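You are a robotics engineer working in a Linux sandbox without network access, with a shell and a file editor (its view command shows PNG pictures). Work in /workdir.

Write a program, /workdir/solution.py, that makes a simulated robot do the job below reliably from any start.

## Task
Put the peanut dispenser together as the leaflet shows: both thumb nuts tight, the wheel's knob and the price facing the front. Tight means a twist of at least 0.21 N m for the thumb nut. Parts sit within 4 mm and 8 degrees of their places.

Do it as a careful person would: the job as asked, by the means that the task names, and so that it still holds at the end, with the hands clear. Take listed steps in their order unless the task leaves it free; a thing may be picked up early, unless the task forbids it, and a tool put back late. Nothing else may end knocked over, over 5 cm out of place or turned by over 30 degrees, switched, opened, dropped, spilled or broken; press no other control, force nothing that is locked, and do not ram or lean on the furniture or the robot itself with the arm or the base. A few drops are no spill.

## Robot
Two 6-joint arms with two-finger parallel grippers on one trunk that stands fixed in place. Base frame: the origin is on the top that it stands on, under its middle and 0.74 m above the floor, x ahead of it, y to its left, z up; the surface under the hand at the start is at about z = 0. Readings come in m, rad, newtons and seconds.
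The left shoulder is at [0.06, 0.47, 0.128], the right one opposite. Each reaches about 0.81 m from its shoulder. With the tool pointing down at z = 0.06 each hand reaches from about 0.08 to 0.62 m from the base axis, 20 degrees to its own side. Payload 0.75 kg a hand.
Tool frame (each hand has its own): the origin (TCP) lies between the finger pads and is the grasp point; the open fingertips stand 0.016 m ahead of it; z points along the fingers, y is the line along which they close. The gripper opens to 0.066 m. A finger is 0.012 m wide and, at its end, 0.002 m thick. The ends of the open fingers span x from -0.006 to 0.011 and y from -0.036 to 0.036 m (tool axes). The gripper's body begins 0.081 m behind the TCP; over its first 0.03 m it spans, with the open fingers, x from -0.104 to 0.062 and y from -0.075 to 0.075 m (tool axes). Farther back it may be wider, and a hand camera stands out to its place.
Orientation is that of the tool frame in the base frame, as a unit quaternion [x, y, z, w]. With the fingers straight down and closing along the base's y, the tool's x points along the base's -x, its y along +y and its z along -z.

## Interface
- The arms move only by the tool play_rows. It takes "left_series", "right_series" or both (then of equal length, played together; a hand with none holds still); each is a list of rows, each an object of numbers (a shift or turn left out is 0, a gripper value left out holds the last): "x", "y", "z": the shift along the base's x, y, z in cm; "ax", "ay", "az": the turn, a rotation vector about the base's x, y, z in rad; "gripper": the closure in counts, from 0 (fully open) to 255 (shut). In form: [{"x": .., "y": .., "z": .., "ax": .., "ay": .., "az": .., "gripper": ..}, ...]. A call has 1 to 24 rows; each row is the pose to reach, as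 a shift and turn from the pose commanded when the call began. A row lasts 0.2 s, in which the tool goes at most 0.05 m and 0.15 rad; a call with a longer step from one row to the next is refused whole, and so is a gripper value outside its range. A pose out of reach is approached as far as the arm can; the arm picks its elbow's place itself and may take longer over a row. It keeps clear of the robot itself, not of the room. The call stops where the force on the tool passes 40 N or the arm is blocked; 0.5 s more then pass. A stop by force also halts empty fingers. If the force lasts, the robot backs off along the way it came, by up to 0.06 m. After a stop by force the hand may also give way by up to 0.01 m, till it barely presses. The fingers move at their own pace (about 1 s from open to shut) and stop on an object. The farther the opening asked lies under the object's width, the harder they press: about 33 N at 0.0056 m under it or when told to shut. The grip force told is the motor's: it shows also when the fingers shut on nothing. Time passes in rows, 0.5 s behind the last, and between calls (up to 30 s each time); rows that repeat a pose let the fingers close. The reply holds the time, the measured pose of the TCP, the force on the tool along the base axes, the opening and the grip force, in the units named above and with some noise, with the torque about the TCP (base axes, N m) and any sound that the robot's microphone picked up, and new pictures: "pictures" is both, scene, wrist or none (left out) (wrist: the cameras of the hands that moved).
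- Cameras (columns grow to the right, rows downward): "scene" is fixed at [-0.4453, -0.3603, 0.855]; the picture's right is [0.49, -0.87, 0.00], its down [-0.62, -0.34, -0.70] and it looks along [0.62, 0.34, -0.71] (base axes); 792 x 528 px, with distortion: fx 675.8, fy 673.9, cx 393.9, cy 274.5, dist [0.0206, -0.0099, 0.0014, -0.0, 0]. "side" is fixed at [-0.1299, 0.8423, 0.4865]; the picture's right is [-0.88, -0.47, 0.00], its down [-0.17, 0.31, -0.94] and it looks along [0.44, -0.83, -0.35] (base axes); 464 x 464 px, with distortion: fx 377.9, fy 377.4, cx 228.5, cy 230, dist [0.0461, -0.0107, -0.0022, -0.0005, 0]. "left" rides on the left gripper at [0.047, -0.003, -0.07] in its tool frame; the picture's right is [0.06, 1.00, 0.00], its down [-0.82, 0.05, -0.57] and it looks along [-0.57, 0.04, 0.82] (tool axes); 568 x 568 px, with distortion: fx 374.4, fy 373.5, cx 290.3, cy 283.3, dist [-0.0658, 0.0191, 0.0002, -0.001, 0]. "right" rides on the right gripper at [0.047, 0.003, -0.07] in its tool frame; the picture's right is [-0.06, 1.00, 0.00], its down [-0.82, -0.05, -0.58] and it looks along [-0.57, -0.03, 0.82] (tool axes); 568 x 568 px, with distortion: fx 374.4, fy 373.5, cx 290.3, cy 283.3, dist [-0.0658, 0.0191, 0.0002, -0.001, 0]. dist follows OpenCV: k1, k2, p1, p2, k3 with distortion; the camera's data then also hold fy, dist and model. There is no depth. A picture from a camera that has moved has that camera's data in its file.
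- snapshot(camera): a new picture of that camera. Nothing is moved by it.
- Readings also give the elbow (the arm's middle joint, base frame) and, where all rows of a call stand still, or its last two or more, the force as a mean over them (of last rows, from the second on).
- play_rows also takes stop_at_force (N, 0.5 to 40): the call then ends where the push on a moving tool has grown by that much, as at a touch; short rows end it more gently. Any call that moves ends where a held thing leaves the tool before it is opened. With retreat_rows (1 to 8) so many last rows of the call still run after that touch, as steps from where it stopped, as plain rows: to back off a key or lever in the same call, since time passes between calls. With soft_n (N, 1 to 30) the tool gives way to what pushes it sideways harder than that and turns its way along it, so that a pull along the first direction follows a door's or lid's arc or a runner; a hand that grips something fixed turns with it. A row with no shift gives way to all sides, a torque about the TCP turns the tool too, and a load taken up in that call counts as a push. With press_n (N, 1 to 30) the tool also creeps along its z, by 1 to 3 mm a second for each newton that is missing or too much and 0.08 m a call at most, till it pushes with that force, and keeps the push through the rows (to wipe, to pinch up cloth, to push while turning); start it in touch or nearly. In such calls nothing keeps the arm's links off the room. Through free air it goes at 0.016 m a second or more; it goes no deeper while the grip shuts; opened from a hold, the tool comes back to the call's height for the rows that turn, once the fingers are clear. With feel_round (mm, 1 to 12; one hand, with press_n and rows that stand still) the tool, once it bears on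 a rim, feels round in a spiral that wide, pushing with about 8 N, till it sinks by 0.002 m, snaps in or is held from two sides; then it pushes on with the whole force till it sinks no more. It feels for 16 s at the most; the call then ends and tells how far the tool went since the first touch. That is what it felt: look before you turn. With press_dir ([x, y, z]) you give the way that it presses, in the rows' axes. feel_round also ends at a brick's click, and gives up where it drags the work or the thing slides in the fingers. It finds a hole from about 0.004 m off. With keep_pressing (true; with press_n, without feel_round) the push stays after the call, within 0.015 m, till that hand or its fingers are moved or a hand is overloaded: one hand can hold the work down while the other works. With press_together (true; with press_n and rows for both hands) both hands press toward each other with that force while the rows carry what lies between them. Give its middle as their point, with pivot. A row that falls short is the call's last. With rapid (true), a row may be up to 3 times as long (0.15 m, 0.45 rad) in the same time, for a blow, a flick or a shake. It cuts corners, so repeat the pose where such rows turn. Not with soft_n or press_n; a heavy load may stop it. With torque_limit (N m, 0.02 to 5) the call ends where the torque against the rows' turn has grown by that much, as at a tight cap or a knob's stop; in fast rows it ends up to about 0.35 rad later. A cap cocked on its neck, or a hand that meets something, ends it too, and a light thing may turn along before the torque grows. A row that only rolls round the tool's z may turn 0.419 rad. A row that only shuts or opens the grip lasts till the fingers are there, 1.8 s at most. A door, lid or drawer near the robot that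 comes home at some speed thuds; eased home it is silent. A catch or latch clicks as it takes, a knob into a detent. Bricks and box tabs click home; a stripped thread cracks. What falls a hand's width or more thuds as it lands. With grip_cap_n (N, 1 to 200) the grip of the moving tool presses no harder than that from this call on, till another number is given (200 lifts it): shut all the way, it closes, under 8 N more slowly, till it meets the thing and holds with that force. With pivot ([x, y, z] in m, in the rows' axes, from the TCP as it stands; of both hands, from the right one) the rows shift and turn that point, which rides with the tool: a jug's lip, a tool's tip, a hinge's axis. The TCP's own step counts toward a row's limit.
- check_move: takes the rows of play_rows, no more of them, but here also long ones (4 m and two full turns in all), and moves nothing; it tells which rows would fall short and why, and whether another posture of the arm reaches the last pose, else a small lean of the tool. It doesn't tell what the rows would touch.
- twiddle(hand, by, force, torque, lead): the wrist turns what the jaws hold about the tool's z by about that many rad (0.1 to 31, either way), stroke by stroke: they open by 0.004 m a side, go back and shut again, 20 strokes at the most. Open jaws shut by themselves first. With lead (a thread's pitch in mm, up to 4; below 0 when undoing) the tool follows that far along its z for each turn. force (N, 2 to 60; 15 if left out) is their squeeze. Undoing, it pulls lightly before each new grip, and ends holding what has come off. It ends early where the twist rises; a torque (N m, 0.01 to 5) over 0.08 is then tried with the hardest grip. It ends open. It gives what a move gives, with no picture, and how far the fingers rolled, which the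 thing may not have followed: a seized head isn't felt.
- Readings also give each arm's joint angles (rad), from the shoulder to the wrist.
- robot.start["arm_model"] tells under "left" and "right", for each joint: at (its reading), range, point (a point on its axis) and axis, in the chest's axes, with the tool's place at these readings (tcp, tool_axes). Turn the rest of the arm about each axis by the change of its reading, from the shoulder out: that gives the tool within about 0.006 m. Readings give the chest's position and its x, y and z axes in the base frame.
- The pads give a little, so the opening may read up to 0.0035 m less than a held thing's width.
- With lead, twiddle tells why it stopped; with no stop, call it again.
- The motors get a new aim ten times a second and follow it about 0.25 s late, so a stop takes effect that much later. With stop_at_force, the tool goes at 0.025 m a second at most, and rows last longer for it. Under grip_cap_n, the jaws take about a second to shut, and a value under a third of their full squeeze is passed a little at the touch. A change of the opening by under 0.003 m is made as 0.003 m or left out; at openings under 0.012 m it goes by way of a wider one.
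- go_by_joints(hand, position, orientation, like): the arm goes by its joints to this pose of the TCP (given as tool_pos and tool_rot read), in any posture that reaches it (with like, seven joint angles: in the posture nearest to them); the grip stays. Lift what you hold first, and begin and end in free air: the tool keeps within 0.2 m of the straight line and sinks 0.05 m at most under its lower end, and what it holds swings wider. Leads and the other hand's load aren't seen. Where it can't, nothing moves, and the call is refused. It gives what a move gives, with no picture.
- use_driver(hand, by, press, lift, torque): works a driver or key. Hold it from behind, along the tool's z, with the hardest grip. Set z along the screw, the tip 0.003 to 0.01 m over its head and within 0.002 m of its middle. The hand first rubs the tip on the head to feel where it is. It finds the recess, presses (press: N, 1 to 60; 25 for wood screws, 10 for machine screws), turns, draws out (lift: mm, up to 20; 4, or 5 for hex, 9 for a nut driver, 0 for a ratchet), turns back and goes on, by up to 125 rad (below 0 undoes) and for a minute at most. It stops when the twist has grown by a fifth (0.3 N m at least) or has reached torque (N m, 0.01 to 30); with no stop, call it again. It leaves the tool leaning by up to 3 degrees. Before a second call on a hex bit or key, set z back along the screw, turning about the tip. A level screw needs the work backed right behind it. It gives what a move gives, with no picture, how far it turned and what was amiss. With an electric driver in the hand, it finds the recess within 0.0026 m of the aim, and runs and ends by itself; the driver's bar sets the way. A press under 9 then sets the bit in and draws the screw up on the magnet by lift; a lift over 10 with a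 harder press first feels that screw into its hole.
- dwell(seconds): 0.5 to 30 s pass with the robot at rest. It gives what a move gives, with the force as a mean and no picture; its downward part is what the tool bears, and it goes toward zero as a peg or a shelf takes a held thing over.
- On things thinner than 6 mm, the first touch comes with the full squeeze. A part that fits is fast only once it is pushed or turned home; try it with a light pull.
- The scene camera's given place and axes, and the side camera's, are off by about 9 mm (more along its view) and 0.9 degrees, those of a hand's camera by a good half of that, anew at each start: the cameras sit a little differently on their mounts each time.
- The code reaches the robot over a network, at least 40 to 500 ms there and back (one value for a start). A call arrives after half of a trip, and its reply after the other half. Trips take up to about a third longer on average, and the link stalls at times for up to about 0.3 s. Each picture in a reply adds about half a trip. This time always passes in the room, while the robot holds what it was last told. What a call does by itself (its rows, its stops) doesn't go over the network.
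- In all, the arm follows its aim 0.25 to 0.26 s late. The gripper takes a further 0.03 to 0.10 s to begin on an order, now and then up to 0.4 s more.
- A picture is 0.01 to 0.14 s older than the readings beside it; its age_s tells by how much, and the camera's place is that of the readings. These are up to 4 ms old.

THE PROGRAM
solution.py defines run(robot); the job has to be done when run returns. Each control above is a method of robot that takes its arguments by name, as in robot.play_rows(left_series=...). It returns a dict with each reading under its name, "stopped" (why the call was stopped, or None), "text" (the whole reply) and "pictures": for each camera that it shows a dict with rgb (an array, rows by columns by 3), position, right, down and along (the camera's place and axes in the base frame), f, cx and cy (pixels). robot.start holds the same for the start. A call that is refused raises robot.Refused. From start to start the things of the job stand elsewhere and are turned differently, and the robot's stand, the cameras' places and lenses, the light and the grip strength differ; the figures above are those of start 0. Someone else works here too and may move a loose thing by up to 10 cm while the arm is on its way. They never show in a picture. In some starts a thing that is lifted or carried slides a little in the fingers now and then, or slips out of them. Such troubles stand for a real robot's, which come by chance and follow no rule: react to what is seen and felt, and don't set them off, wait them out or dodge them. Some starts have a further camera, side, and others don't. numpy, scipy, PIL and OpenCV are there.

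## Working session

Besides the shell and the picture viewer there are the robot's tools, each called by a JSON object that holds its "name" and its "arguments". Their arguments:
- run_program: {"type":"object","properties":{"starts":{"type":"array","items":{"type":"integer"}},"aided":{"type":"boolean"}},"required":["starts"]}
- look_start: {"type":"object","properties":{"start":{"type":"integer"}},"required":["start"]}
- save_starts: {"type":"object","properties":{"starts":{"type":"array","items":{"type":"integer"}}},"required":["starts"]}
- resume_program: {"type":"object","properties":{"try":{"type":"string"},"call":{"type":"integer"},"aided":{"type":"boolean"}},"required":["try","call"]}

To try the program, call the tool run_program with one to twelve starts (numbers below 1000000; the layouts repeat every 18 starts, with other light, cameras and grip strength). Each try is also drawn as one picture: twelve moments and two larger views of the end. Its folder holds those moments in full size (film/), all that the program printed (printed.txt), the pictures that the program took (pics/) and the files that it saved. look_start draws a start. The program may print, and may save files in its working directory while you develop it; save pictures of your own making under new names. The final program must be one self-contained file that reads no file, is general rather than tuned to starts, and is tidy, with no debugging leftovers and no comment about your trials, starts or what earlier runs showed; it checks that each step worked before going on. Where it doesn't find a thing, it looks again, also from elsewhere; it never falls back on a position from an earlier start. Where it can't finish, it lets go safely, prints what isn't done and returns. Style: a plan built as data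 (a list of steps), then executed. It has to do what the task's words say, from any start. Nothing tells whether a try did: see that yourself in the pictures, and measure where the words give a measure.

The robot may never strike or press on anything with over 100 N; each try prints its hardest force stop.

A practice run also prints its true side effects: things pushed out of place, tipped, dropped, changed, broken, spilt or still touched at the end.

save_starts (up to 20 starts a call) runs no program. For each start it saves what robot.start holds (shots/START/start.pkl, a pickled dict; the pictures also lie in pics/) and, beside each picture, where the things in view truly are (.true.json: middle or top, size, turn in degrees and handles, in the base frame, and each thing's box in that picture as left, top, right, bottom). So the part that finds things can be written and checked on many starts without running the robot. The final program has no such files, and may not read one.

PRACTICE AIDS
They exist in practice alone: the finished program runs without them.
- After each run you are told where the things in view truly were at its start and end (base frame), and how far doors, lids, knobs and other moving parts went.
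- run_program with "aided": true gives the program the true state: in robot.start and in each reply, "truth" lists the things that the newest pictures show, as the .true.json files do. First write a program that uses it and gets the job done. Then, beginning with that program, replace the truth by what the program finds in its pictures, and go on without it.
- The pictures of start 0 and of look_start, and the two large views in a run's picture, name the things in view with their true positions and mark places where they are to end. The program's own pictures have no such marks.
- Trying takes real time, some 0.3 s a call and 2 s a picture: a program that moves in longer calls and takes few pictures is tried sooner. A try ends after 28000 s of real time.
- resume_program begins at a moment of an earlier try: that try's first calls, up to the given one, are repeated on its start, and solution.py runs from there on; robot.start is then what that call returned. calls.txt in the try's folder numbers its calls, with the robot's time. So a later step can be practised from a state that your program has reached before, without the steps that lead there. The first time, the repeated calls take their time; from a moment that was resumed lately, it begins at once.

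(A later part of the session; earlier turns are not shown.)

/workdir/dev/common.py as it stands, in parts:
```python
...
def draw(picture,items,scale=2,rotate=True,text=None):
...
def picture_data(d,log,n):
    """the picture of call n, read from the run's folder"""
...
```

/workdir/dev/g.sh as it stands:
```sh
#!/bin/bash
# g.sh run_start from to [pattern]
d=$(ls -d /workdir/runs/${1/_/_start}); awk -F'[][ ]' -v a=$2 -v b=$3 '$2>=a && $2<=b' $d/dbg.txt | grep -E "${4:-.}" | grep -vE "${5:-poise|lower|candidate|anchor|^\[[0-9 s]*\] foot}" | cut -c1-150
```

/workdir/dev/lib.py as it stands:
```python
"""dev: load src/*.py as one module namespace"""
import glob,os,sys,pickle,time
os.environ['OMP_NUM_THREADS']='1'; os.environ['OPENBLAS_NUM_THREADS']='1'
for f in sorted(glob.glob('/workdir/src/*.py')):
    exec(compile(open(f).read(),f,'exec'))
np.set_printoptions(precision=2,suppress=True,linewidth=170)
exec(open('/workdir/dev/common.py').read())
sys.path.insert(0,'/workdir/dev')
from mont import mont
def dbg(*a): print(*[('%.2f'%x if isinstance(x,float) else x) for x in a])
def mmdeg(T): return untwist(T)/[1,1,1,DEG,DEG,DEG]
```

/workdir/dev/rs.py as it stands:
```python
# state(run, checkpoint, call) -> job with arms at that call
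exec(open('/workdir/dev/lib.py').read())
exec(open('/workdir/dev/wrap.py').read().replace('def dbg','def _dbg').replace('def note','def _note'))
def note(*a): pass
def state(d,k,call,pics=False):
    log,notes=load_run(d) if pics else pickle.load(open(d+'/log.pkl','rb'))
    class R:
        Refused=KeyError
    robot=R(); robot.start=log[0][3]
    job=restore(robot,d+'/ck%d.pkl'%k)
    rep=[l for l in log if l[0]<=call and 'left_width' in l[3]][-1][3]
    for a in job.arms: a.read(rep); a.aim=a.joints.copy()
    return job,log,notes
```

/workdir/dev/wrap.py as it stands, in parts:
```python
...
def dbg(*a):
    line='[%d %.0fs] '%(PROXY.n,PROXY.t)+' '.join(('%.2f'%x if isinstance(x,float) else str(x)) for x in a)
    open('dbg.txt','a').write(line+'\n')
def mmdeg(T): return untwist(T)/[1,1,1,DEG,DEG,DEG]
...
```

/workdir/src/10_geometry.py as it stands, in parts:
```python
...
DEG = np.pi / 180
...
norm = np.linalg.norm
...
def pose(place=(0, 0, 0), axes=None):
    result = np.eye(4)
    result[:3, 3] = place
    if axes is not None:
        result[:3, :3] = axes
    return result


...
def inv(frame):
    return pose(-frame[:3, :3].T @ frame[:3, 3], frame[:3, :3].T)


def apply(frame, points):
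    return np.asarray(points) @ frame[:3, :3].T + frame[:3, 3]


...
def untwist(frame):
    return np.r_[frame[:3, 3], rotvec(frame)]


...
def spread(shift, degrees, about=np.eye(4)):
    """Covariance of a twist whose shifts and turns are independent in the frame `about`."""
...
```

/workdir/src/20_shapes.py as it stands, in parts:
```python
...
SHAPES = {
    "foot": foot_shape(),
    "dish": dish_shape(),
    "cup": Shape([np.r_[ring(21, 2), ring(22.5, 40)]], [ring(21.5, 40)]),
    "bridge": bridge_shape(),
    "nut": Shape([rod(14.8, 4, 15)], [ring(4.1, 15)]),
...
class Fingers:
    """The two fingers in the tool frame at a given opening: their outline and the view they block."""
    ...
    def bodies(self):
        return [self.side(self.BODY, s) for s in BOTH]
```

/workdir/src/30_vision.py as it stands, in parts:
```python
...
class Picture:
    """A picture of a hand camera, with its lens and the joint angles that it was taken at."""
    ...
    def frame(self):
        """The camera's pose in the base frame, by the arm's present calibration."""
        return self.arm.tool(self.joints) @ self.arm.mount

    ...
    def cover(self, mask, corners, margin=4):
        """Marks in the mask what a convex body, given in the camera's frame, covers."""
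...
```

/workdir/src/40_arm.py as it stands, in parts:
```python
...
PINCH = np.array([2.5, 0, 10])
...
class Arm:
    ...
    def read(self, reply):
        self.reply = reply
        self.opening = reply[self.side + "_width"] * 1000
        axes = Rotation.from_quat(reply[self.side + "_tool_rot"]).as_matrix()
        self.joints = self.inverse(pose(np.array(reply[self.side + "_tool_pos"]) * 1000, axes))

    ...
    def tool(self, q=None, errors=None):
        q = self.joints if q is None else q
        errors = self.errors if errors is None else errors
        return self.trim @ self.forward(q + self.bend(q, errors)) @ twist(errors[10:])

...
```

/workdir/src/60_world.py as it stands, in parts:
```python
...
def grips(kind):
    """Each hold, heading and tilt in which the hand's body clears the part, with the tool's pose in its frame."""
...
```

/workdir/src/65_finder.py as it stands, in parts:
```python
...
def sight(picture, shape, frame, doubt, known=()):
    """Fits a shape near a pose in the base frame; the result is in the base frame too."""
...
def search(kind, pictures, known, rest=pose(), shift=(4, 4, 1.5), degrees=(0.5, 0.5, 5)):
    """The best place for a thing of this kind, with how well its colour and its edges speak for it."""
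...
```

```bash
cd /workdir && grep -E "CHECKPOINT|TROUBLE|END" runs/020_start31/dbg.txt; dev/g.sh 020_31 1020 1200 . "poise|candidate|anchor|sweep"
```

```text
[50 122s] CHECKPOINT 0 dish call 50 real 112s cpu 21s
[92 206s] CHECKPOINT 1 cup call 92 real 182s cpu 25s
[126 260s] CHECKPOINT 2 bridge call 126 real 232s cpu 28s
[207 387s] CHECKPOINT 3 left nut call 207 real 361s cpu 31s
[366 738s] CHECKPOINT 4 right nut call 366 real 691s cpu 36s
[525 1084s] CHECKPOINT 5 spout call 525 real 1038s cpu 58s
[634 1266s] CHECKPOINT 6 housing call 634 real 1203s cpu 63s
[721 1416s] CHECKPOINT 7 wheel call 721 real 1346s cpu 71s
[819 1593s] CHECKPOINT 8 hopper call 819 real 1504s cpu 76s
[906 1752s] CHECKPOINT 9 lid call 906 real 1651s cpu 85s
[1021 1973s] CHECKPOINT 10 plate call 1021 real 1853s cpu 91s
[1110 2192s] END real 2057s cpu 112s
[1021 1973s]    track 0.84 429 [-0.73  0.87  0.02  0.04 -0.05  0.05]
[1021 1973s] placed lid 0.88 234 0.35 0.33 [ 0.17  0.29  0.17 -0.1  -0.11 -1.34]
[1021 1973s] CHECKPOINT 10 plate call 1021 real 1853s cpu 91s
[1021 1973s] FETCH plate plate left tilt 30 [1.61, 2.05] None
[1022 1976s]    route 644.86 40.00 40.00 33.38
[1027 1992s] take plate 0.97 [ 1.11 -2.43  0.75  0.05  0.02 -0.08]
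[1032 1999s] take plate 0.80 [-0.27  0.18  0.94 -0.   -0.01 -0.11]
[1033 2001s]       lower 10.21 [0.77 0.18] [ 0.   16.55 -4.47  0.    0.    0.  ] [-8.4, -0.2, 0.9]
[1034 2003s]       lower 2.77 [0.55 0.07] [ 0.   17.47 -6.04  0.    0.    0.  ] [-8.6, 0.5, 1.8]
[1035 2004s]       lower -1.51 [0.53 0.55] [ -2.92   0.    14.53   0.   -26.74   0.  ] [1.6, 0.1, 2.8]
[1040 2011s]       lower -0.80 [-1.01  0.65] [0.   7.81 0.   0.   0.   0.  ] [-7.7, 0.6, 0.0]
[1041 2013s] gripped 4.80 33.00 [-0.24  0.   -0.98]
[1043 2016s]    route 832.94 33.09 16.50 16.50
[1047 2026s]    in hand 0.75 82 [ 0.27 -0.   -0.14  0.01  8.81 -0.02]
[1047 2026s]    track 0.61 511 [ 0.53 -0.23  1.28  0.16  0.22 -0.05]
[1047 2026s] aim plate
[1047 2026s]    at [ 4.54 -1.74 31.03  0.13 -9.    0.03]
[1049 2028s]    in hand 0.76 83 [ 0.05  0.   -0.09  0.01  0.27 -0.07]
[1049 2028s]    track 0.56 825 [-0.19 -0.23 -0.05 -0.11 -0.01  0.06]
[1049 2028s] aim plate
[1049 2028s]    at [ 0.15  0.93 12.35  0.26 -0.38  0.07]
[1056 2042s]       lower 0.97 [-0.16  0.14] [0.  8.8 0.  0.  0.  0. ] [-2.8, 2.8, 0.9]
[1057 2043s]       lower 0.57 [-0.16  0.15] [0.   2.44 0.   0.   0.   0.  ] [-1.5, 2.4, 2.7]
[1058 2045s]       lower 0.57 [-0.16  0.15] [0.   1.44 0.   0.   0.   0.  ] [-1.9, 2.2, 4.1]
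[1059 2046s]       lower 0.48 [-0.45  0.22] [0.   4.44 0.   0.   0.   0.  ] [-3.0, 2.9, 4.1]
[1059 2046s] ATTEMPT plate [0. 0.] [0.22 0.44 4.98] 0.48 q2 2.06
[1060 2048s]       lower 5.37 [-0.92  0.72] [ -5.39   0.    18.74   0.   -30.98   0.  ] [0.8, 1.1, 12.4]
[1061 2049s]       lower 5.39 [-0.8   0.88] [-0.   11.33  0.    0.    0.    0.  ] [-1.4, 2.4, 13.8]
[1062 2051s]       lower 5.29 [-0.81  1.17] [-0.   14.19  0.    0.    0.    0.  ] [-2.6, 6.6, 14.5]
[1063 2051s]    in hand 0.74 82 [-0.01 -0.07 -0.07 -0.09 -0.12  0.2 ]
[1063 2051s]    track 0.52 755 [ 0.09  0.05 -0.13 -0.12  0.02 -0.02]
[1063 2051s] aim plate
[1063 2051s]    at [ 1.12  0.76  4.77  0.16 -0.08  0.02]
[1069 2062s]    track 0.58 475 [ 0.1   0.13 -0.19 -0.04 -0.01 -0.07]
[1069 2062s] placed plate 0.69 133 2.35 4.57 [ 2.26 -0.18  4.44 -0.06  0.23  0.13]
[1069 2062s]    route 3309.90 6.00 36.54 6.00
[1075 2078s]    track 0.65 732 [ 0.39  0.4   0.94 -0.1  -0.1  -0.08]
[1075 2078s] placed plate 0.83 145 2.38 6.52 [-1.36  1.97  2.64 -0.12  7.44 -2.36]
[1075 2078s]    route 723.18 35.92 40.00 35.92
[1076 2084s]    route 799.93 40.00 35.43 35.43
[1079 2091s]    track 0.72 849 [-0.52 -1.05 -0.98 -0.2   0.09 -0.21]
[1079 2091s] placed plate 0.86 142 1.74 7.76 [-0.79 -1.5   4.45 -1.81  6.27 -1.42]
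[1079 2091s]    route 799.32 34.75 40.00 34.75
[1081 2099s]    route 598.86 40.00 40.00 30.03
[1083 2103s]    track 0.67 801 [ 0.03  1.22  0.5  -0.14  0.32  0.1 ]
[1083 2103s] placed plate 0.85 152 1.01 9.53 [-1.94 -0.76  5.76 -0.12  7.22 -0.77]
[1083 2103s]    route 617.58 40.00 40.00 26.56
[1084 2108s]    route 961.87 40.00 40.00 34.41
[1088 2117s]    track 0.74 730 [ 0.29 -0.5  -1.14 -0.51  0.17  0.01]
[1088 2117s] placed plate 0.80 142 0.72 6.29 [-1.83 -0.33  2.76 -1.98  6.7  -1.19]
[1088 2117s]    route 957.28 40.00 40.00 34.50
[1091 2127s]    route 357.43 40.00 40.00 40.00
[1093 2132s]    track 0.60 700 [ 0.24 -0.25  0.38  0.04  0.13  0.05]
[1093 2132s] placed plate 0.95 136 0.52 1.69 [ 0.42 -0.2   1.58 -0.12  0.21 -0.64]
[1094 2137s]    route 549.04 40.00 40.00 40.00
[1096 2142s]    track 0.74 849 [ 1.23  0.64 -0.51 -0.07 -0.26  0.17]
[1096 2142s] placed dish 0.80 513 0.14 1.24 [ 0.13  0.09  0.98  0.45  0.04 -0.26]
[1096 2142s] placed cup 0.69 112 0.78 1.40 [ 0.25  0.59  1.2  -0.47 -0.25 -0.1 ]
[1096 2142s] placed bridge 0.70 270 9.27 -2.56 [  4.34   7.9  -12.24  -6.45  -5.25  -3.65]
[1096 2142s] placed nut 0.82 110 0.83 -0.21 [ 0.04  0.8  -0.26 -0.17  0.04 -0.01]
[1096 2142s] placed nut 0.76 109 0.84 -0.08 [ 0.58  0.5  -0.21 -0.45  0.25  0.01]
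[1096 2142s] placed spout 0.81 157 0.64 1.54 [-0.87 -0.75  0.58 -0.69  1.28 -0.64]
[1096 2142s] placed housing 0.71 106 0.81 1.18 [-0.45  0.43  0.88  0.04 -0.55 -0.66]
[1096 2142s] placed wheel 0.66 86 1.62 -0.46 [-0.27  1.67 -0.6   0.3  -0.05 -0.24]
[1096 2142s] placed hopper 0.77 431 1.11 1.18 [-0.89 -1.    0.92 -0.17  0.17 -0.62]
[1096 2142s] placed lid 0.87 306 1.75 1.24 [ 0.83  1.46  0.93 -0.16  0.22 -0.94]
[1096 2142s] placed plate 0.82 165 0.51 7.85 [-1.6   0.24  5.04 -0.37  5.39 -2.06]
[1096 2142s]    route 763.52 40.00 40.00 40.00
[1097 2148s]    route 790.32 40.00 40.00 40.00
[1099 2153s]    track 0.73 733 [-2.96 -0.06 -1.44 -0.32 -0.02 -0.17]
[1099 2153s] placed plate 0.76 138 1.23 5.32 [-0.24 -0.64  3.2  -1.55  4.   -0.83]
[1099 2153s]    route 787.23 40.00 40.00 40.00
[1100 2159s]    route 708.12 40.00 40.00 40.00
[1102 2163s]    track 0.68 826 [ 1.39 -0.02  0.54 -0.02  0.11 -0.05]
[1102 2163s] placed plate 0.82 147 0.86 6.93 [-0.8   0.21  4.58  0.1   4.49 -1.41]
[1102 2163s]    route 708.89 40.00 40.00 40.00
[1103 2169s]    route 960.16 40.00 40.00 40.00
[1105 2174s]    track 0.76 757 [-0.62  0.4  -1.28 -0.39 -0.11  0.12]
[1105 2174s] placed plate 0.79 136 0.90 4.98 [-0.84 -0.41  2.54 -2.    4.58 -1.21]
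[1105 2174s]    route 973.30 40.00 40.00 40.00
[1106 2181s]    route 293.14 40.00 40.00 40.00
[1108 2186s]    track 0.68 708 [ 0.4  -0.3  -0.41  0.34 -0.1  -0.1 ]
[1108 2186s] placed plate 0.94 135 1.67 2.33 [ 1.38 -0.23  1.99  0.51  0.64  0.63]
[1109 2188s]    route 292.67 40.00 40.00 40.00
[1110 2192s] END real 2057s cpu 112s
```

View /workdir/runs/020_start31/film.png

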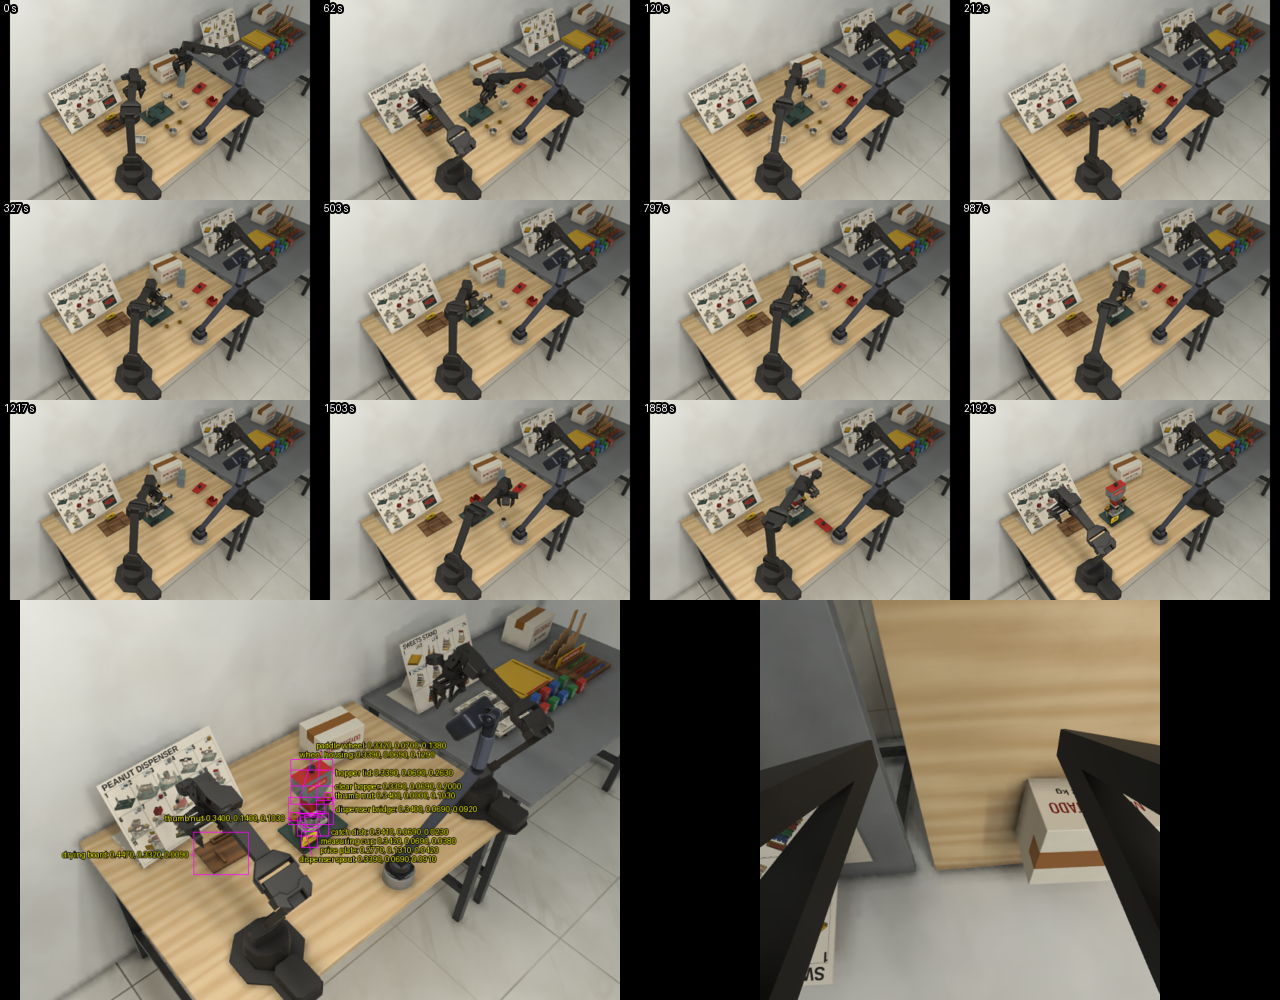

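```bash
cd /workdir && cat dev/show.py dev/pic.py | head -50; python dev/show.py 020_31:1063,1069,1075,1083 -c 2 -s 1.3
```

```text
exec(open('/workdir/dev/lib.py').read())
# show.py run:call,call ... [-c cols] [-s scale]: pictures with the noted outlines
args=sys.argv[1:]; cols=3; sc=0.67
if '-c' in args: i=args.index('-c'); cols=int(args[i+1]); del args[i:i+2]
if '-s' in args: i=args.index('-s'); sc=float(args[i+1]); del args[i:i+2]
class A: joints=None
ims=[]
for a in args:
    r,calls=a.split(':'); d=glob.glob('/workdir/runs/'+r.replace('_','_start'))[0]
    log,notes=pickle.load(open(d+'/log.pkl','rb')); snaps=[l for l in log if l[1]=='snapshot']
    if '-' in calls: lo,hi=map(int,calls.split('-')); sel=[l for l in snaps if lo<=l[0]<=hi]
    else: sel=[[l for l in snaps if l[0]<=int(c)][-1] for c in calls.split(',')]
    for n,_,kw,rep in sel:
        p=Picture(picture_data(d,log,n),A); ns=[x for x in notes if x[1]==n]
        its=[(SHAPES[k],f) for k,f in ns[-1][4]] if ns else []
        ims.append(draw(p,[(s,f,[o for o in its if o[1] is not f]) for s,f in its],1.5,True,'%s:%d %s'%(r,n,'%s %s'%(ns[-1][0],ns[-1][4][0][0]) if ns else '')))
if os.path.exists('v/a.jpg'): os.remove('v/a.jpg')
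mont(ims,cols,'v/a.jpg',sc); print(len(ims))
exec(open('/workdir/dev/lib.py').read())
# pic.py run:call ... [-c cols] -> raw pictures
args=sys.argv[1:]; cols=3; sc=1.0
if '-c' in args: i=args.index('-c'); cols=int(args[i+1]); del args[i:i+2]
if '-s' in args: i=args.index('-s'); sc=float(args[i+1]); del args[i:i+2]
ims=[]; cache={}
import glob
for a in args:
    r,calls=a.split(':'); d=glob.glob('/workdir/runs/'+r.replace('_','_start'))[0]
    if d not in cache: cache[d]=load_run(d)
    log,notes=cache[d]
    for c in calls.split(','):
        n,name,kw,rep=[l for l in log if l[0]<=int(c) and l[3]['pictures']][-1]
        for cam,v in rep['pictures'].items():
            im=cv2.rotate(np.ascontiguousarray(v['rgb'][...,::-1]),cv2.ROTATE_180); cv2.putText(im,'%s:%d %s'%(r,n,cam),(5,20),0,.6,(0,255,255),2); ims.append(im)
if os.path.exists('v/a.jpg'): os.remove('v/a.jpg')
mont(ims,cols,'v/a.jpg',sc)
4
```

View /workdir/v/a.jpg

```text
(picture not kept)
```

```bash
cd /workdir && cat > dev/t24.py <<'EOF'
exec(open('/workdir/dev/rs.py').read())
d='runs/020_start31'
job,log,notes=state(d,10,1047)
arm=job.arms[0]
g=[x for x in grips('plate') if x[2]==30 and x[0].width==6]
p=Picture(picture_data(d,log,1047),arm)
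for body in Fingers(arm.opening).bodies(): p.cover(p.blocked, apply(inv(arm.mount), body))
ns=[x for x in notes if x[1]==1047][-1]; seen=arm.mount@ns[4][0][1]
gr=min((pose((-0.24,0,-0.98))@inv(x[3]) for x in g),key=lambda f:norm(untwist(inv(f)@seen)[3:]))
ims=[]
for doubt in [((1.5, 0.4, 1.5), 0.6),((5, 0.4, 5), 0.6),((5, 0.4, 5), (0.6, 10, 0.6))]:
  for k in range(3):
    f=sight(p,SHAPES['plate'],arm.tool()@gr,spread(*doubt,inv(gr)@pose(PINCH)))
    print(doubt,'%.2f'%f.score,f.count,mmdeg(pose(-PINCH)@inv(arm.tool())@f.frame@inv(gr)@pose(PINCH)),np.sqrt(np.diag(f.doubt))/[1,1,1,DEG,DEG,DEG])
  im=draw(p,[(SHAPES['plate'],inv(p.frame)@f.frame)],4,False)[400:1600,1000:1450]; ims.append(im)
ims.append(cv2.resize(cv2.cvtColor((p.yellowness*255*(1-0.5*p.blocked)).astype(np.uint8),cv2.COLOR_GRAY2BGR),None,fx=4,fy=4)[400:1600,1000:1450])
cv2.imwrite('v/a.jpg',np.hstack(ims))
EOF
python dev/t24.py
```

```text
((1.5, 0.4, 1.5), 0.6) 0.65 80 [-0.24  0.01  0.83 -0.09  0.74  0.1 ] [0.32 0.41 0.18 0.58 0.58 0.08]
((1.5, 0.4, 1.5), 0.6) 0.65 80 [-0.24  0.01  0.84 -0.09  0.74  0.1 ] [0.32 0.41 0.18 0.58 0.58 0.08]
((1.5, 0.4, 1.5), 0.6) 0.65 80 [-0.24  0.01  0.84 -0.09  0.74  0.1 ] [0.32 0.41 0.18 0.58 0.58 0.08]
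((5, 0.4, 5), 0.6) 0.65 80 [-0.25  0.01  0.85 -0.09  0.74  0.1 ] [0.32 0.41 0.18 0.58 0.58 0.08]
((5, 0.4, 5), 0.6) 0.65 80 [-0.25  0.01  0.85 -0.09  0.74  0.1 ] [0.32 0.41 0.18 0.58 0.58 0.08]
((5, 0.4, 5), 0.6) 0.65 80 [-0.25  0.01  0.85 -0.09  0.74  0.1 ] [0.32 0.41 0.18 0.58 0.58 0.08]
((5, 0.4, 5), (0.6, 10, 0.6)) 0.75 82 [ 0.26 -0.   -0.12  0.02  8.78 -0.03] [0.87 0.41 0.39 0.58 1.5  0.08]
((5, 0.4, 5), (0.6, 10, 0.6)) 0.75 82 [ 0.26 -0.   -0.12  0.02  8.78 -0.03] [0.87 0.41 0.39 0.58 1.5  0.08]
((5, 0.4, 5), (0.6, 10, 0.6)) 0.75 82 [ 0.26 -0.   -0.12  0.02  8.78 -0.03] [0.87 0.41 0.39 0.58 1.5  0.08]
```

View /workdir/v/a.jpg

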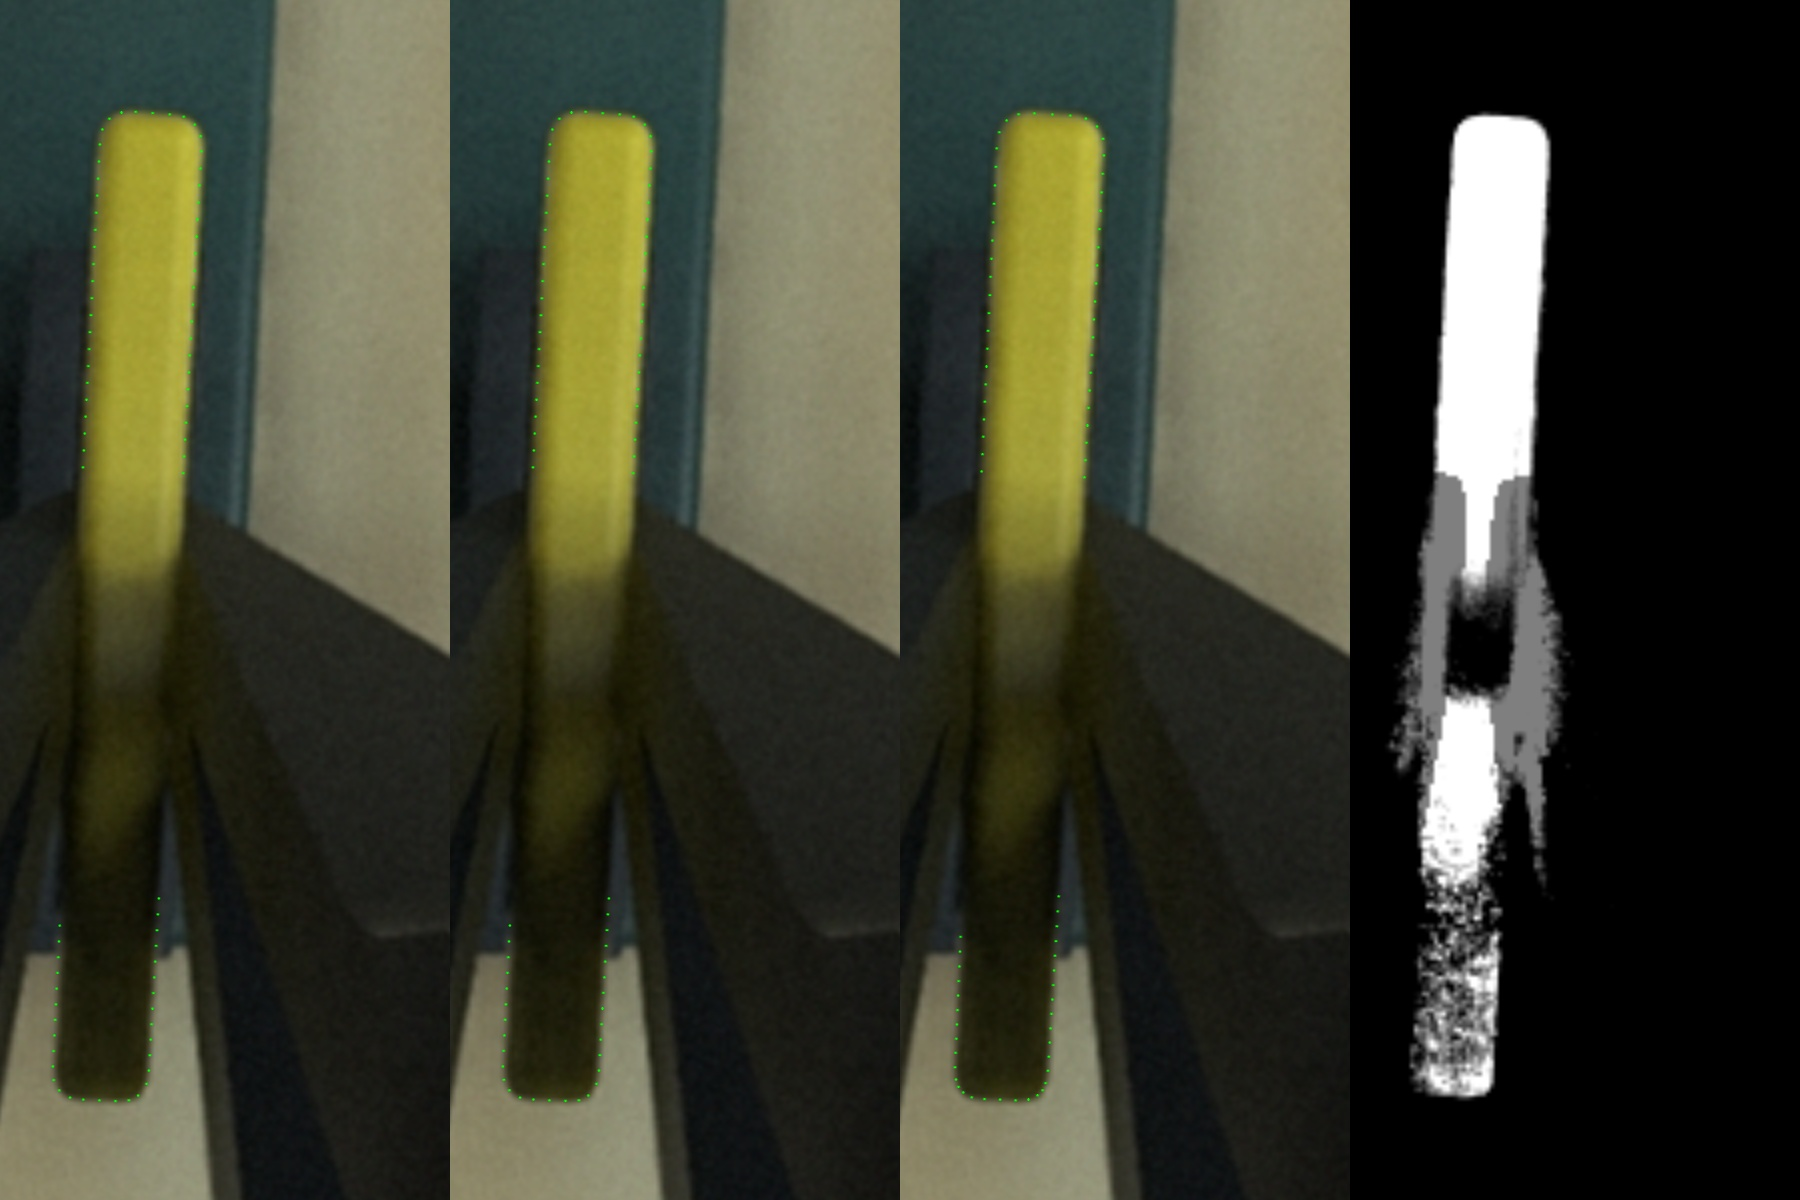

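```bash
cd /workdir && cat > /tmp/s.py <<'EOF'
import glob,re
for f in sorted(glob.glob('runs/01[4-9]_*/dbg.txt')+glob.glob('runs/02*/dbg.txt')):
    last=''
    for l in open(f):
        if 'FETCH' in l: last=' '.join(l.split()[3:8]); first=True
        m=re.search(r'in hand (\S+) (\d+) \[(.*)\]',l)
        if m:
            v=[float(x) for x in m[3].split()]
            if max(map(abs,v[:3]))>2 or max(map(abs,v[3:]))>2: print(f[5:16],l.split()[0],last,'FIRST' if first else '',m[1],m[2],v)
            first=False
EOF
python /tmp/s.py | cut -c1-150
```

```text
017_start1/ [243 bridge left tilt -40.00 [1.0] FIRST 0.60 405 [-0.21, 0.12, 2.12, 0.05, -0.52, 0.0]
017_start1/ [302 left nut left tilt 20.00  0.54 56 [-0.34, 0.03, 0.39, 0.0, -3.4, -0.13]
017_start1/ [309 left nut left tilt 20.00  0.60 56 [-0.19, 0.12, 0.22, 0.2, -3.07, 0.02]
017_start1/ [1160 plate left tilt 40.00 [np.float64(1.41),  0.90 72 [-0.12, 0.06, 0.09, -0.2, 2.13, -0.19]
017_start1/ [1224 plate left tilt 40.00 [np.float64(1.4),  0.91 74 [-0.45, 0.2, 0.82, -0.25, 3.21, -0.65]
017_start1/ [1259 plate left tilt 40.00 [np.float64(1.28), FIRST 0.91 71 [-1.4, -0.01, 3.47, 0.13, 1.36, 0.36]
017_start1/ [1379 plate left tilt 40.00 [np.float64(1.43),  0.91 75 [0.44, 0.27, 0.59, -0.88, 4.93, -0.14]
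017_start1/ [1401 plate left tilt 40.00 [np.float64(1.43),  0.93 76 [-0.87, 0.33, 2.15, -0.27, 1.07, -0.49]
017_start1/ [1446 plate left tilt 40.00 [np.float64(1.35),  0.90 74 [-0.25, 0.18, 2.2, 0.16, 0.42, -0.01]
017_start3/ [851 hopper right tilt 20.00 [np.float64(0.63)] FIRST 0.71 477 [-0.47, -0.02, 2.03, 0.03, 1.43, 0.4]
017_start3/ [1066 lid right tilt -30.00 [0.75] FIRST 0.79 141 [1.69, -0.04, 2.37, -0.05, -0.72, 2.17]
017_start3/ [1126 plate left tilt 30.00 [0.75] FIRST 0.95 60 [-0.01, 0.01, -0.38, 0.07, 4.87, -0.14]
017_start3/ [1180 plate left tilt 30.00 [np.float64(1.47), FIRST 0.93 59 [-2.1, 0.03, 1.98, 0.04, 6.58, -0.04]
017_start3/ [1352 plate left tilt 30.00 [np.float64(1.47),  0.87 61 [0.35, 0.06, -0.51, 0.04, 2.44, -0.09]
017_start3/ [1403 plate left tilt 30.00 [0.75] FIRST 0.96 59 [-0.68, -0.01, -5.07, 0.04, 7.04, -0.05]
017_start3/ [1456 plate left tilt 30.00 [np.float64(1.5), FIRST 0.95 59 [0.52, 0.02, 3.26, 0.1, 5.36, -0.19]
017_start3/ [1460 plate left tilt 30.00 [np.float64(1.5),  0.95 60 [0.04, -0.01, -0.11, -0.01, 2.34, -0.04]
017_start3/ [1506 plate left tilt 30.00 [np.float64(1.62), FIRST 0.93 60 [-0.08, -0.02, 1.92, 0.09, 5.31, -0.21]
017_start3/ [1510 plate left tilt 30.00 [np.float64(1.62),  0.93 61 [0.03, 0.0, -0.26, 0.0, 2.14, -0.01]
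017_start3/ [1613 plate left tilt 30.00 [np.float64(1.62),  0.89 60 [0.75, -0.1, -1.2, -0.11, 3.6, 0.14]
017_start8/ [186 bridge left tilt 30.00 [0.75] FIRST 0.69 541 [-2.29, 0.13, 2.79, -0.15, 0.71, 0.09]
017_start8/ [234 bridge left tilt 30.00 [0.75]  0.69 525 [0.2, -0.01, -0.2, 0.01, -2.67, -0.08]
017_start8/ [443 right nut right tilt 0.00 FIRST 0.64 68 [-2.5, -0.13, 0.02, -0.18, -0.41, 0.06]
017_start8/ [783 wheel right tilt 20.00 [np.float64(0.76)]  0.65 246 [-0.08, 0.06, 0.61, 0.01, 6.82, 0.07]
018_start22 [117 dish dish right tilt 10 FIRST 0.75 746 [-1.11, -0.02, 3.32, 0.15, 0.87, 0.24]
018_start22 [175 dish dish right tilt 10  0.77 752 [0.09, 0.01, -0.09, -0.06, -2.12, 0.02]
018_start22 [209 dish dish right tilt 10  0.77 762 [-0.74, -0.03, 4.11, -0.04, -0.28, -0.01]
018_start22 [895 hopper hopper right tilt 20 FIRST 0.73 496 [-1.14, -0.01, 4.8, 0.31, 1.05, 0.42]
018_start23 [71 dish dish left tilt 0 FIRST 0.77 786 [0.35, 0.11, 6.69, -0.2, 0.15, -0.08]
018_start24 [312 bridge bridge left tilt 40  0.71 467 [-0.06, 0.04, 0.04, -0.16, 2.46, -0.12]
018_start27 [65 dish dish left tilt 0 FIRST 0.72 741 [0.13, 0.02, 3.2, -0.27, -0.17, -0.16]
018_start27 [780 housing housing right tilt 30 FIRST 0.52 849 [1.75, 0.09, 4.28, 0.34, 6.52, 0.59]
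018_start28 [784 wheel wheel right tilt 30  0.61 231 [-0.52, -0.05, 0.77, 0.43, 18.37, 0.59]
018_start28 [993 plate plate left tilt 30 FIRST 0.84 58 [-1.94, 0.04, 2.09, -0.03, 0.52, 0.05]
018_start29 [834 wheel wheel right tilt -30 FIRST 0.58 165 [-1.84, -0.29, -1.37, -1.34, -0.33, -3.11]
018_start31 [66 dish dish left tilt 10 FIRST 0.72 767 [-0.08, 0.09, 2.75, 0.02, 0.71, -0.09]
018_start31 [810 housing housing right tilt 0 FIRST 0.65 777 [0.36, -0.1, 12.58, 0.12, 0.89, 1.03]
018_start31 [1260 plate plate left tilt 30 FIRST 0.61 60 [-3.29, 0.01, -1.56, 0.07, 10.24, -0.07]
018_start31 [1272 plate plate left tilt 30  0.65 59 [-3.44, -0.06, -1.22, -0.01, -0.14, -0.09]
018_start31 [1334 plate plate left tilt 40 FIRST 0.70 58 [-1.97, -0.01, 2.46, 0.01, -0.11, 0.01]
018_start32 [144 dish dish right tilt 10  0.80 700 [0.03, -0.02, -0.1, -0.15, -2.23, 0.0]
018_start32 [946 hopper hopper right tilt 30  0.69 494 [-0.01, 0.01, -0.1, 0.31, -2.24, -0.15]
018_start33 [951 wheel wheel right tilt -20 FIRST 0.58 298 [-0.99, -0.26, -0.44, -0.96, -0.34, -3.76]
018_start33 [1192 lid lid right tilt 40  0.82 138 [-0.01, 0.05, 0.07, 0.78, -2.34, 0.43]
020_start31 [153 bridge bridge left tilt 10 FIRST 0.76 512 [-0.82, 0.15, 3.78, 0.41, 0.31, 0.28]
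020_start31 [169 bridge bridge left tilt 10  0.71 515 [-0.11, -0.05, -0.08, -0.32, 3.1, -0.16]
020_start31 [812 wheel wheel left tilt -10  0.58 305 [0.89, 0.08, -1.14, -0.09, -2.45, 0.0]
020_start31 [872 hopper hopper left tilt 30 FIRST 0.73 505 [-1.32, 0.07, 2.33, -0.26, -0.06, -0.0]
020_start31 [1014 lid lid left tilt 40  0.90 139 [-3.58, 0.03, 0.99, -1.35, 0.03, 1.36]
020_start31 [1047 plate plate left tilt 30 FIRST 0.75 82 [0.27, -0.0, -0.14, 0.01, 8.81, -0.02]
```

```bash
cd /workdir && cat > /tmp/s.py <<'EOF'
import glob,re,sys,collections
R=collections.defaultdict(list)
for f in sorted(glob.glob('runs/018_*/dbg.txt')+glob.glob('runs/02*/dbg.txt')):
    at=None; att=0
    for l in open(f):
        if 'FETCH' in l: att=0; at=None
        if 'ATTEMPT' in l: att+=1
        m=re.search(r'   at \[(.*)\]',l)
        if m: at=[float(x) for x in m[1].split()]
        if '] placed' in l and at: R[l.split()[3]].append((at[2],att)); at=None
for k,v in R.items(): print(k,' '.join('%.1f/%d'%x for x in v))
EOF
python /tmp/s.py; dev/g.sh 020_31 1 1021 "ATTEMPT|STROKE|FETCH|route|placed" | cut -c1-130 | awk '!/route/ || $5<12 || $6<12 || $7<12'
```

```text
dish -0.4/7 -0.1/3 -0.3/1 -0.2/1 -0.3/2 -0.2/4 -0.5/4 0.5/4 -0.1/10 -0.3/1 -0.0/3 -0.1/1 0.3/1
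cup 0.1/1 0.1/1 0.0/1 -0.1/2 0.5/1 0.2/1 0.1/1 0.6/1 0.4/1 0.1/1 0.1/1 0.3/1 0.6/1
bridge -0.5/1 -0.6/1 3.5/1 7.9/1 -0.5/1 -0.1/1 4.9/1 -0.2/3 7.0/4 6.9/1 -0.8/2 7.4/1 7.2/1 -0.3/1 -0.8/1 7.3/1 -0.8/1 -0.7/1 -0.3/4
nut 8.3/3 6.7/2 7.1/3 6.3/1 7.7/1 6.9/1 7.7/1 6.5/1 8.1/1 6.8/5 7.2/4 7.0/1 7.7/1 6.9/3 7.5/1 8.2/1 8.3/2 6.8/1 7.6/1 6.9/6 8.2/2 6.5/4 7.7/3 6.5/1 7.4/1 8.4/2
spout 0.1/1 0.1/1 1.6/1 -0.1/1 -0.1/1 -0.1/1 0.2/1 0.6/1 0.1/1 0.9/1 0.1/1 1.2/2
housing 0.8/1 -0.1/1 0.2/1 0.6/1 -0.1/1 -0.3/1 0.4/2 0.8/3 0.4/2 -0.6/1
wheel 0.1/1 -0.8/1 0.0/1 -0.1/2 -0.3/1 0.1/1 0.7/1 0.7/1 0.5/1 -0.6/1 1.2/2
hopper 0.3/1 0.5/1 0.4/1 -0.2/1 -0.3/1 1.5/1 0.0/2 1.1/1 -1.7/1
lid -0.5/1 0.1/1 0.1/1 0.6/1 0.6/1 0.5/1 -0.6/10 1.1/1
plate 0.8/1 1.0/5 0.7/1 0.2/2 2.6/1 4.6/2 0.4/1 -0.1/1 4.8/1
[50 122s] FETCH dish dish left tilt 10 [0.64] None
[70 168s]    route 2652.22 38.83 5.99 5.35
[81 192s] ATTEMPT dish [0. 0.] [0.66 0.61 1.18] 0.18 q2 1.56
[92 206s] placed dish 0.83 776 0.81 -0.05 [ 0.53  0.65 -0.32 -0.02 -0.31  0.12]
[92 206s] FETCH cup cup left tilt 0 [0.19] None
[113 243s] ATTEMPT cup [0. 0.] [-2.1  -0.98  7.81] -1.69 q2 1.37
[126 260s] placed cup 0.74 168 0.49 0.62 [ 0.18  0.51  0.53  0.2   0.13 -0.07]
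[126 260s] FETCH bridge bridge left tilt 10 [0.43] None
[157 320s] ATTEMPT bridge [0. 0.] [ 0.02 -0.56 13.81] -1.19 q2 1.43
[165 330s] ATTEMPT bridge [0. 0.] [-0.35  0.03  3.6 ] -0.10 q2 1.45
[177 346s] ATTEMPT bridge [0.25 0.  ] [0.35 0.25 7.21] 3.51 q2 1.39
[195 372s] ATTEMPT bridge [ 0.  -0.5] [ 0.22 -0.53  3.51] -0.19 q2 1.39
[207 387s] placed bridge 0.76 522 0.82 -0.61 [ 0.01 -0.82 -0.99 -0.11 -0.24  0.18]
[207 387s] FETCH left nut nut left tilt 0 [0.29, 0.29] None
[247 454s] ATTEMPT left nut [0. 0.] [ 0.43 -0.03  8.91] 0.41 q2 1.53
[259 471s] placed nut 0.78 92 0.66 7.87 [-0.5  -0.28  7.74  0.31 -0.41 -0.08]
[272 503s] STROKE 6.87 0.00 28.80 2.47 [ 0.93 -0.49  7.99] q2 1.56
[283 533s] STROKE 5.82 0.00 28.90 2.47 [ 0.67 -0.36  8.34] q2 1.56
[295 568s] STROKE 4.68 0.00 26.80 2.47 [ 3.57 -0.69  7.86] q2 1.56
[307 600s] STROKE 3.76 0.00 26.90 2.47 [ 1.38 -0.56  9.22] q2 1.57
[318 630s] STROKE 2.28 0.00 26.90 2.47 [ 0.95 -0.6   9.55] q2 1.57
[329 660s] STROKE 1.50 0.00 26.90 2.47 [ 0.76 -0.18  7.64] q2 1.57
[340 692s] STROKE 0.20 0.00 26.80 2.46 [ 1.   -0.54  7.36] q2 1.57
[360 728s] STROKE -0.68 0.39 27.10 -2.75 [ 0.7  -1.74 11.56] q2 1.58
[366 738s] FETCH right nut nut left tilt 20 [1.29, 2.26] None
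[390 793s] ATTEMPT right nut [0. 0.] [ 0.77  1.41 12.77] 4.27 q2 1.30
[397 803s] ATTEMPT right nut [0. 0.] [ 0.09 -0.39  8.39] -0.11 q2 1.30
[408 818s] placed nut 0.85 84 0.31 9.54 [-0.12 -0.27  9.52  0.05 -0.05  0.11]
[421 845s] STROKE 7.79 0.00 28.80 2.47 [ 1.19 -0.47  7.38] q2 0.81
[439 886s] STROKE 6.66 0.00 26.80 2.47 [ 2.72 -1.1  11.86] q2 0.81
[457 926s] STROKE 5.71 0.00 26.90 2.47 [ 1.31 -0.06 12.17] q2 0.80
[469 958s] STROKE 4.87 0.00 26.90 2.47 [ 1.92 -1.1   9.91] q2 0.79
[486 998s] STROKE 3.61 0.00 26.90 2.47 [ 1.25 -0.36  6.  ] q2 0.81
[504 1039s] STROKE 2.61 0.00 26.80 2.47 [ 2.35 -0.52 16.48] q2 0.80
[520 1076s] STROKE 1.44 0.37 27.00 2.33 [ 1.11 -0.13  7.74] q2 0.82
[525 1084s] FETCH spout spout right tilt 0 [1.34, 1.02] [140.   0.]
[561 1148s] FETCH spout spout left tilt 10 [0.58] None
[613 1238s] ATTEMPT spout [0. 0.] [ 0.74 -0.71 22.55] 0.05 q2 1.39
[624 1253s] ATTEMPT spout [0. 0.] [-0.19 -0.2   1.12] 0.62 q2 1.44
[634 1266s] placed spout 0.59 736 0.56 -0.46 [ 0.58  0.19 -0.65  0.3  -0.08  0.39]
[634 1266s] FETCH housing housing right tilt 0 [1.94, 1.05] [140.   0.]
[666 1322s] FETCH housing housing left tilt -20 [0.63] None
[712 1403s] ATTEMPT housing [0. 0.] [0.2  0.73 3.81] -0.69 q2 1.39
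[721 1416s] placed housing 0.75 636 1.54 -0.28 [ 0.14  1.71 -0.57  0.39 -0.19 -0.05]
[721 1416s] FETCH wheel wheel right tilt 0 [inf, 1.64] [140.   0.]
[758 1483s] FETCH wheel wheel left tilt -10 [0.95] None
[802 1570s] ATTEMPT wheel [0. 0.] [ 0.21  0.27 31.72] 0.22 q2 1.32
[808 1578s] ATTEMPT wheel [0. 0.] [-0.12 -0.12 15.91] 0.41 q2 1.37
[819 1593s] placed wheel 0.69 335 0.50 -0.52 [ 2.51  0.39 -0.54  0.54 -9.81 -0.17]
[819 1593s] FETCH hopper hopper right tilt 0 [2.16, 1.53] [140.   0.]
[849 1648s] FETCH hopper hopper left tilt 30 [1.01, 1.55] None
[892 1730s] ATTEMPT hopper [0. 0.] [-0.08 -0.8   3.05] -1.45 q2 1.41
[903 1745s] placed hopper 0.76 517 4.63 -1.39 [-4.23 -0.98 -1.76  0.19 -0.26  0.09]
[906 1752s] placed hopper 0.61 457 1.59 0.48 [-0.61 -1.41  0.44  0.06 -0.01  0.28]
[906 1752s] FETCH lid lid right tilt 0 [2.92, 1.41] [140.   0.]
[949 1827s] FETCH lid lid left tilt 40 [1.0] None
[1010 1958s] ATTEMPT lid [0. 0.] [0.31 1.31 4.54] 0.04 q2 1.50
[1021 1973s] placed lid 0.88 234 0.35 0.33 [ 0.17  0.29  0.17 -0.1  -0.11 -1.34]
[1021 1973s] FETCH plate plate left tilt 30 [1.61, 2.05] None
```

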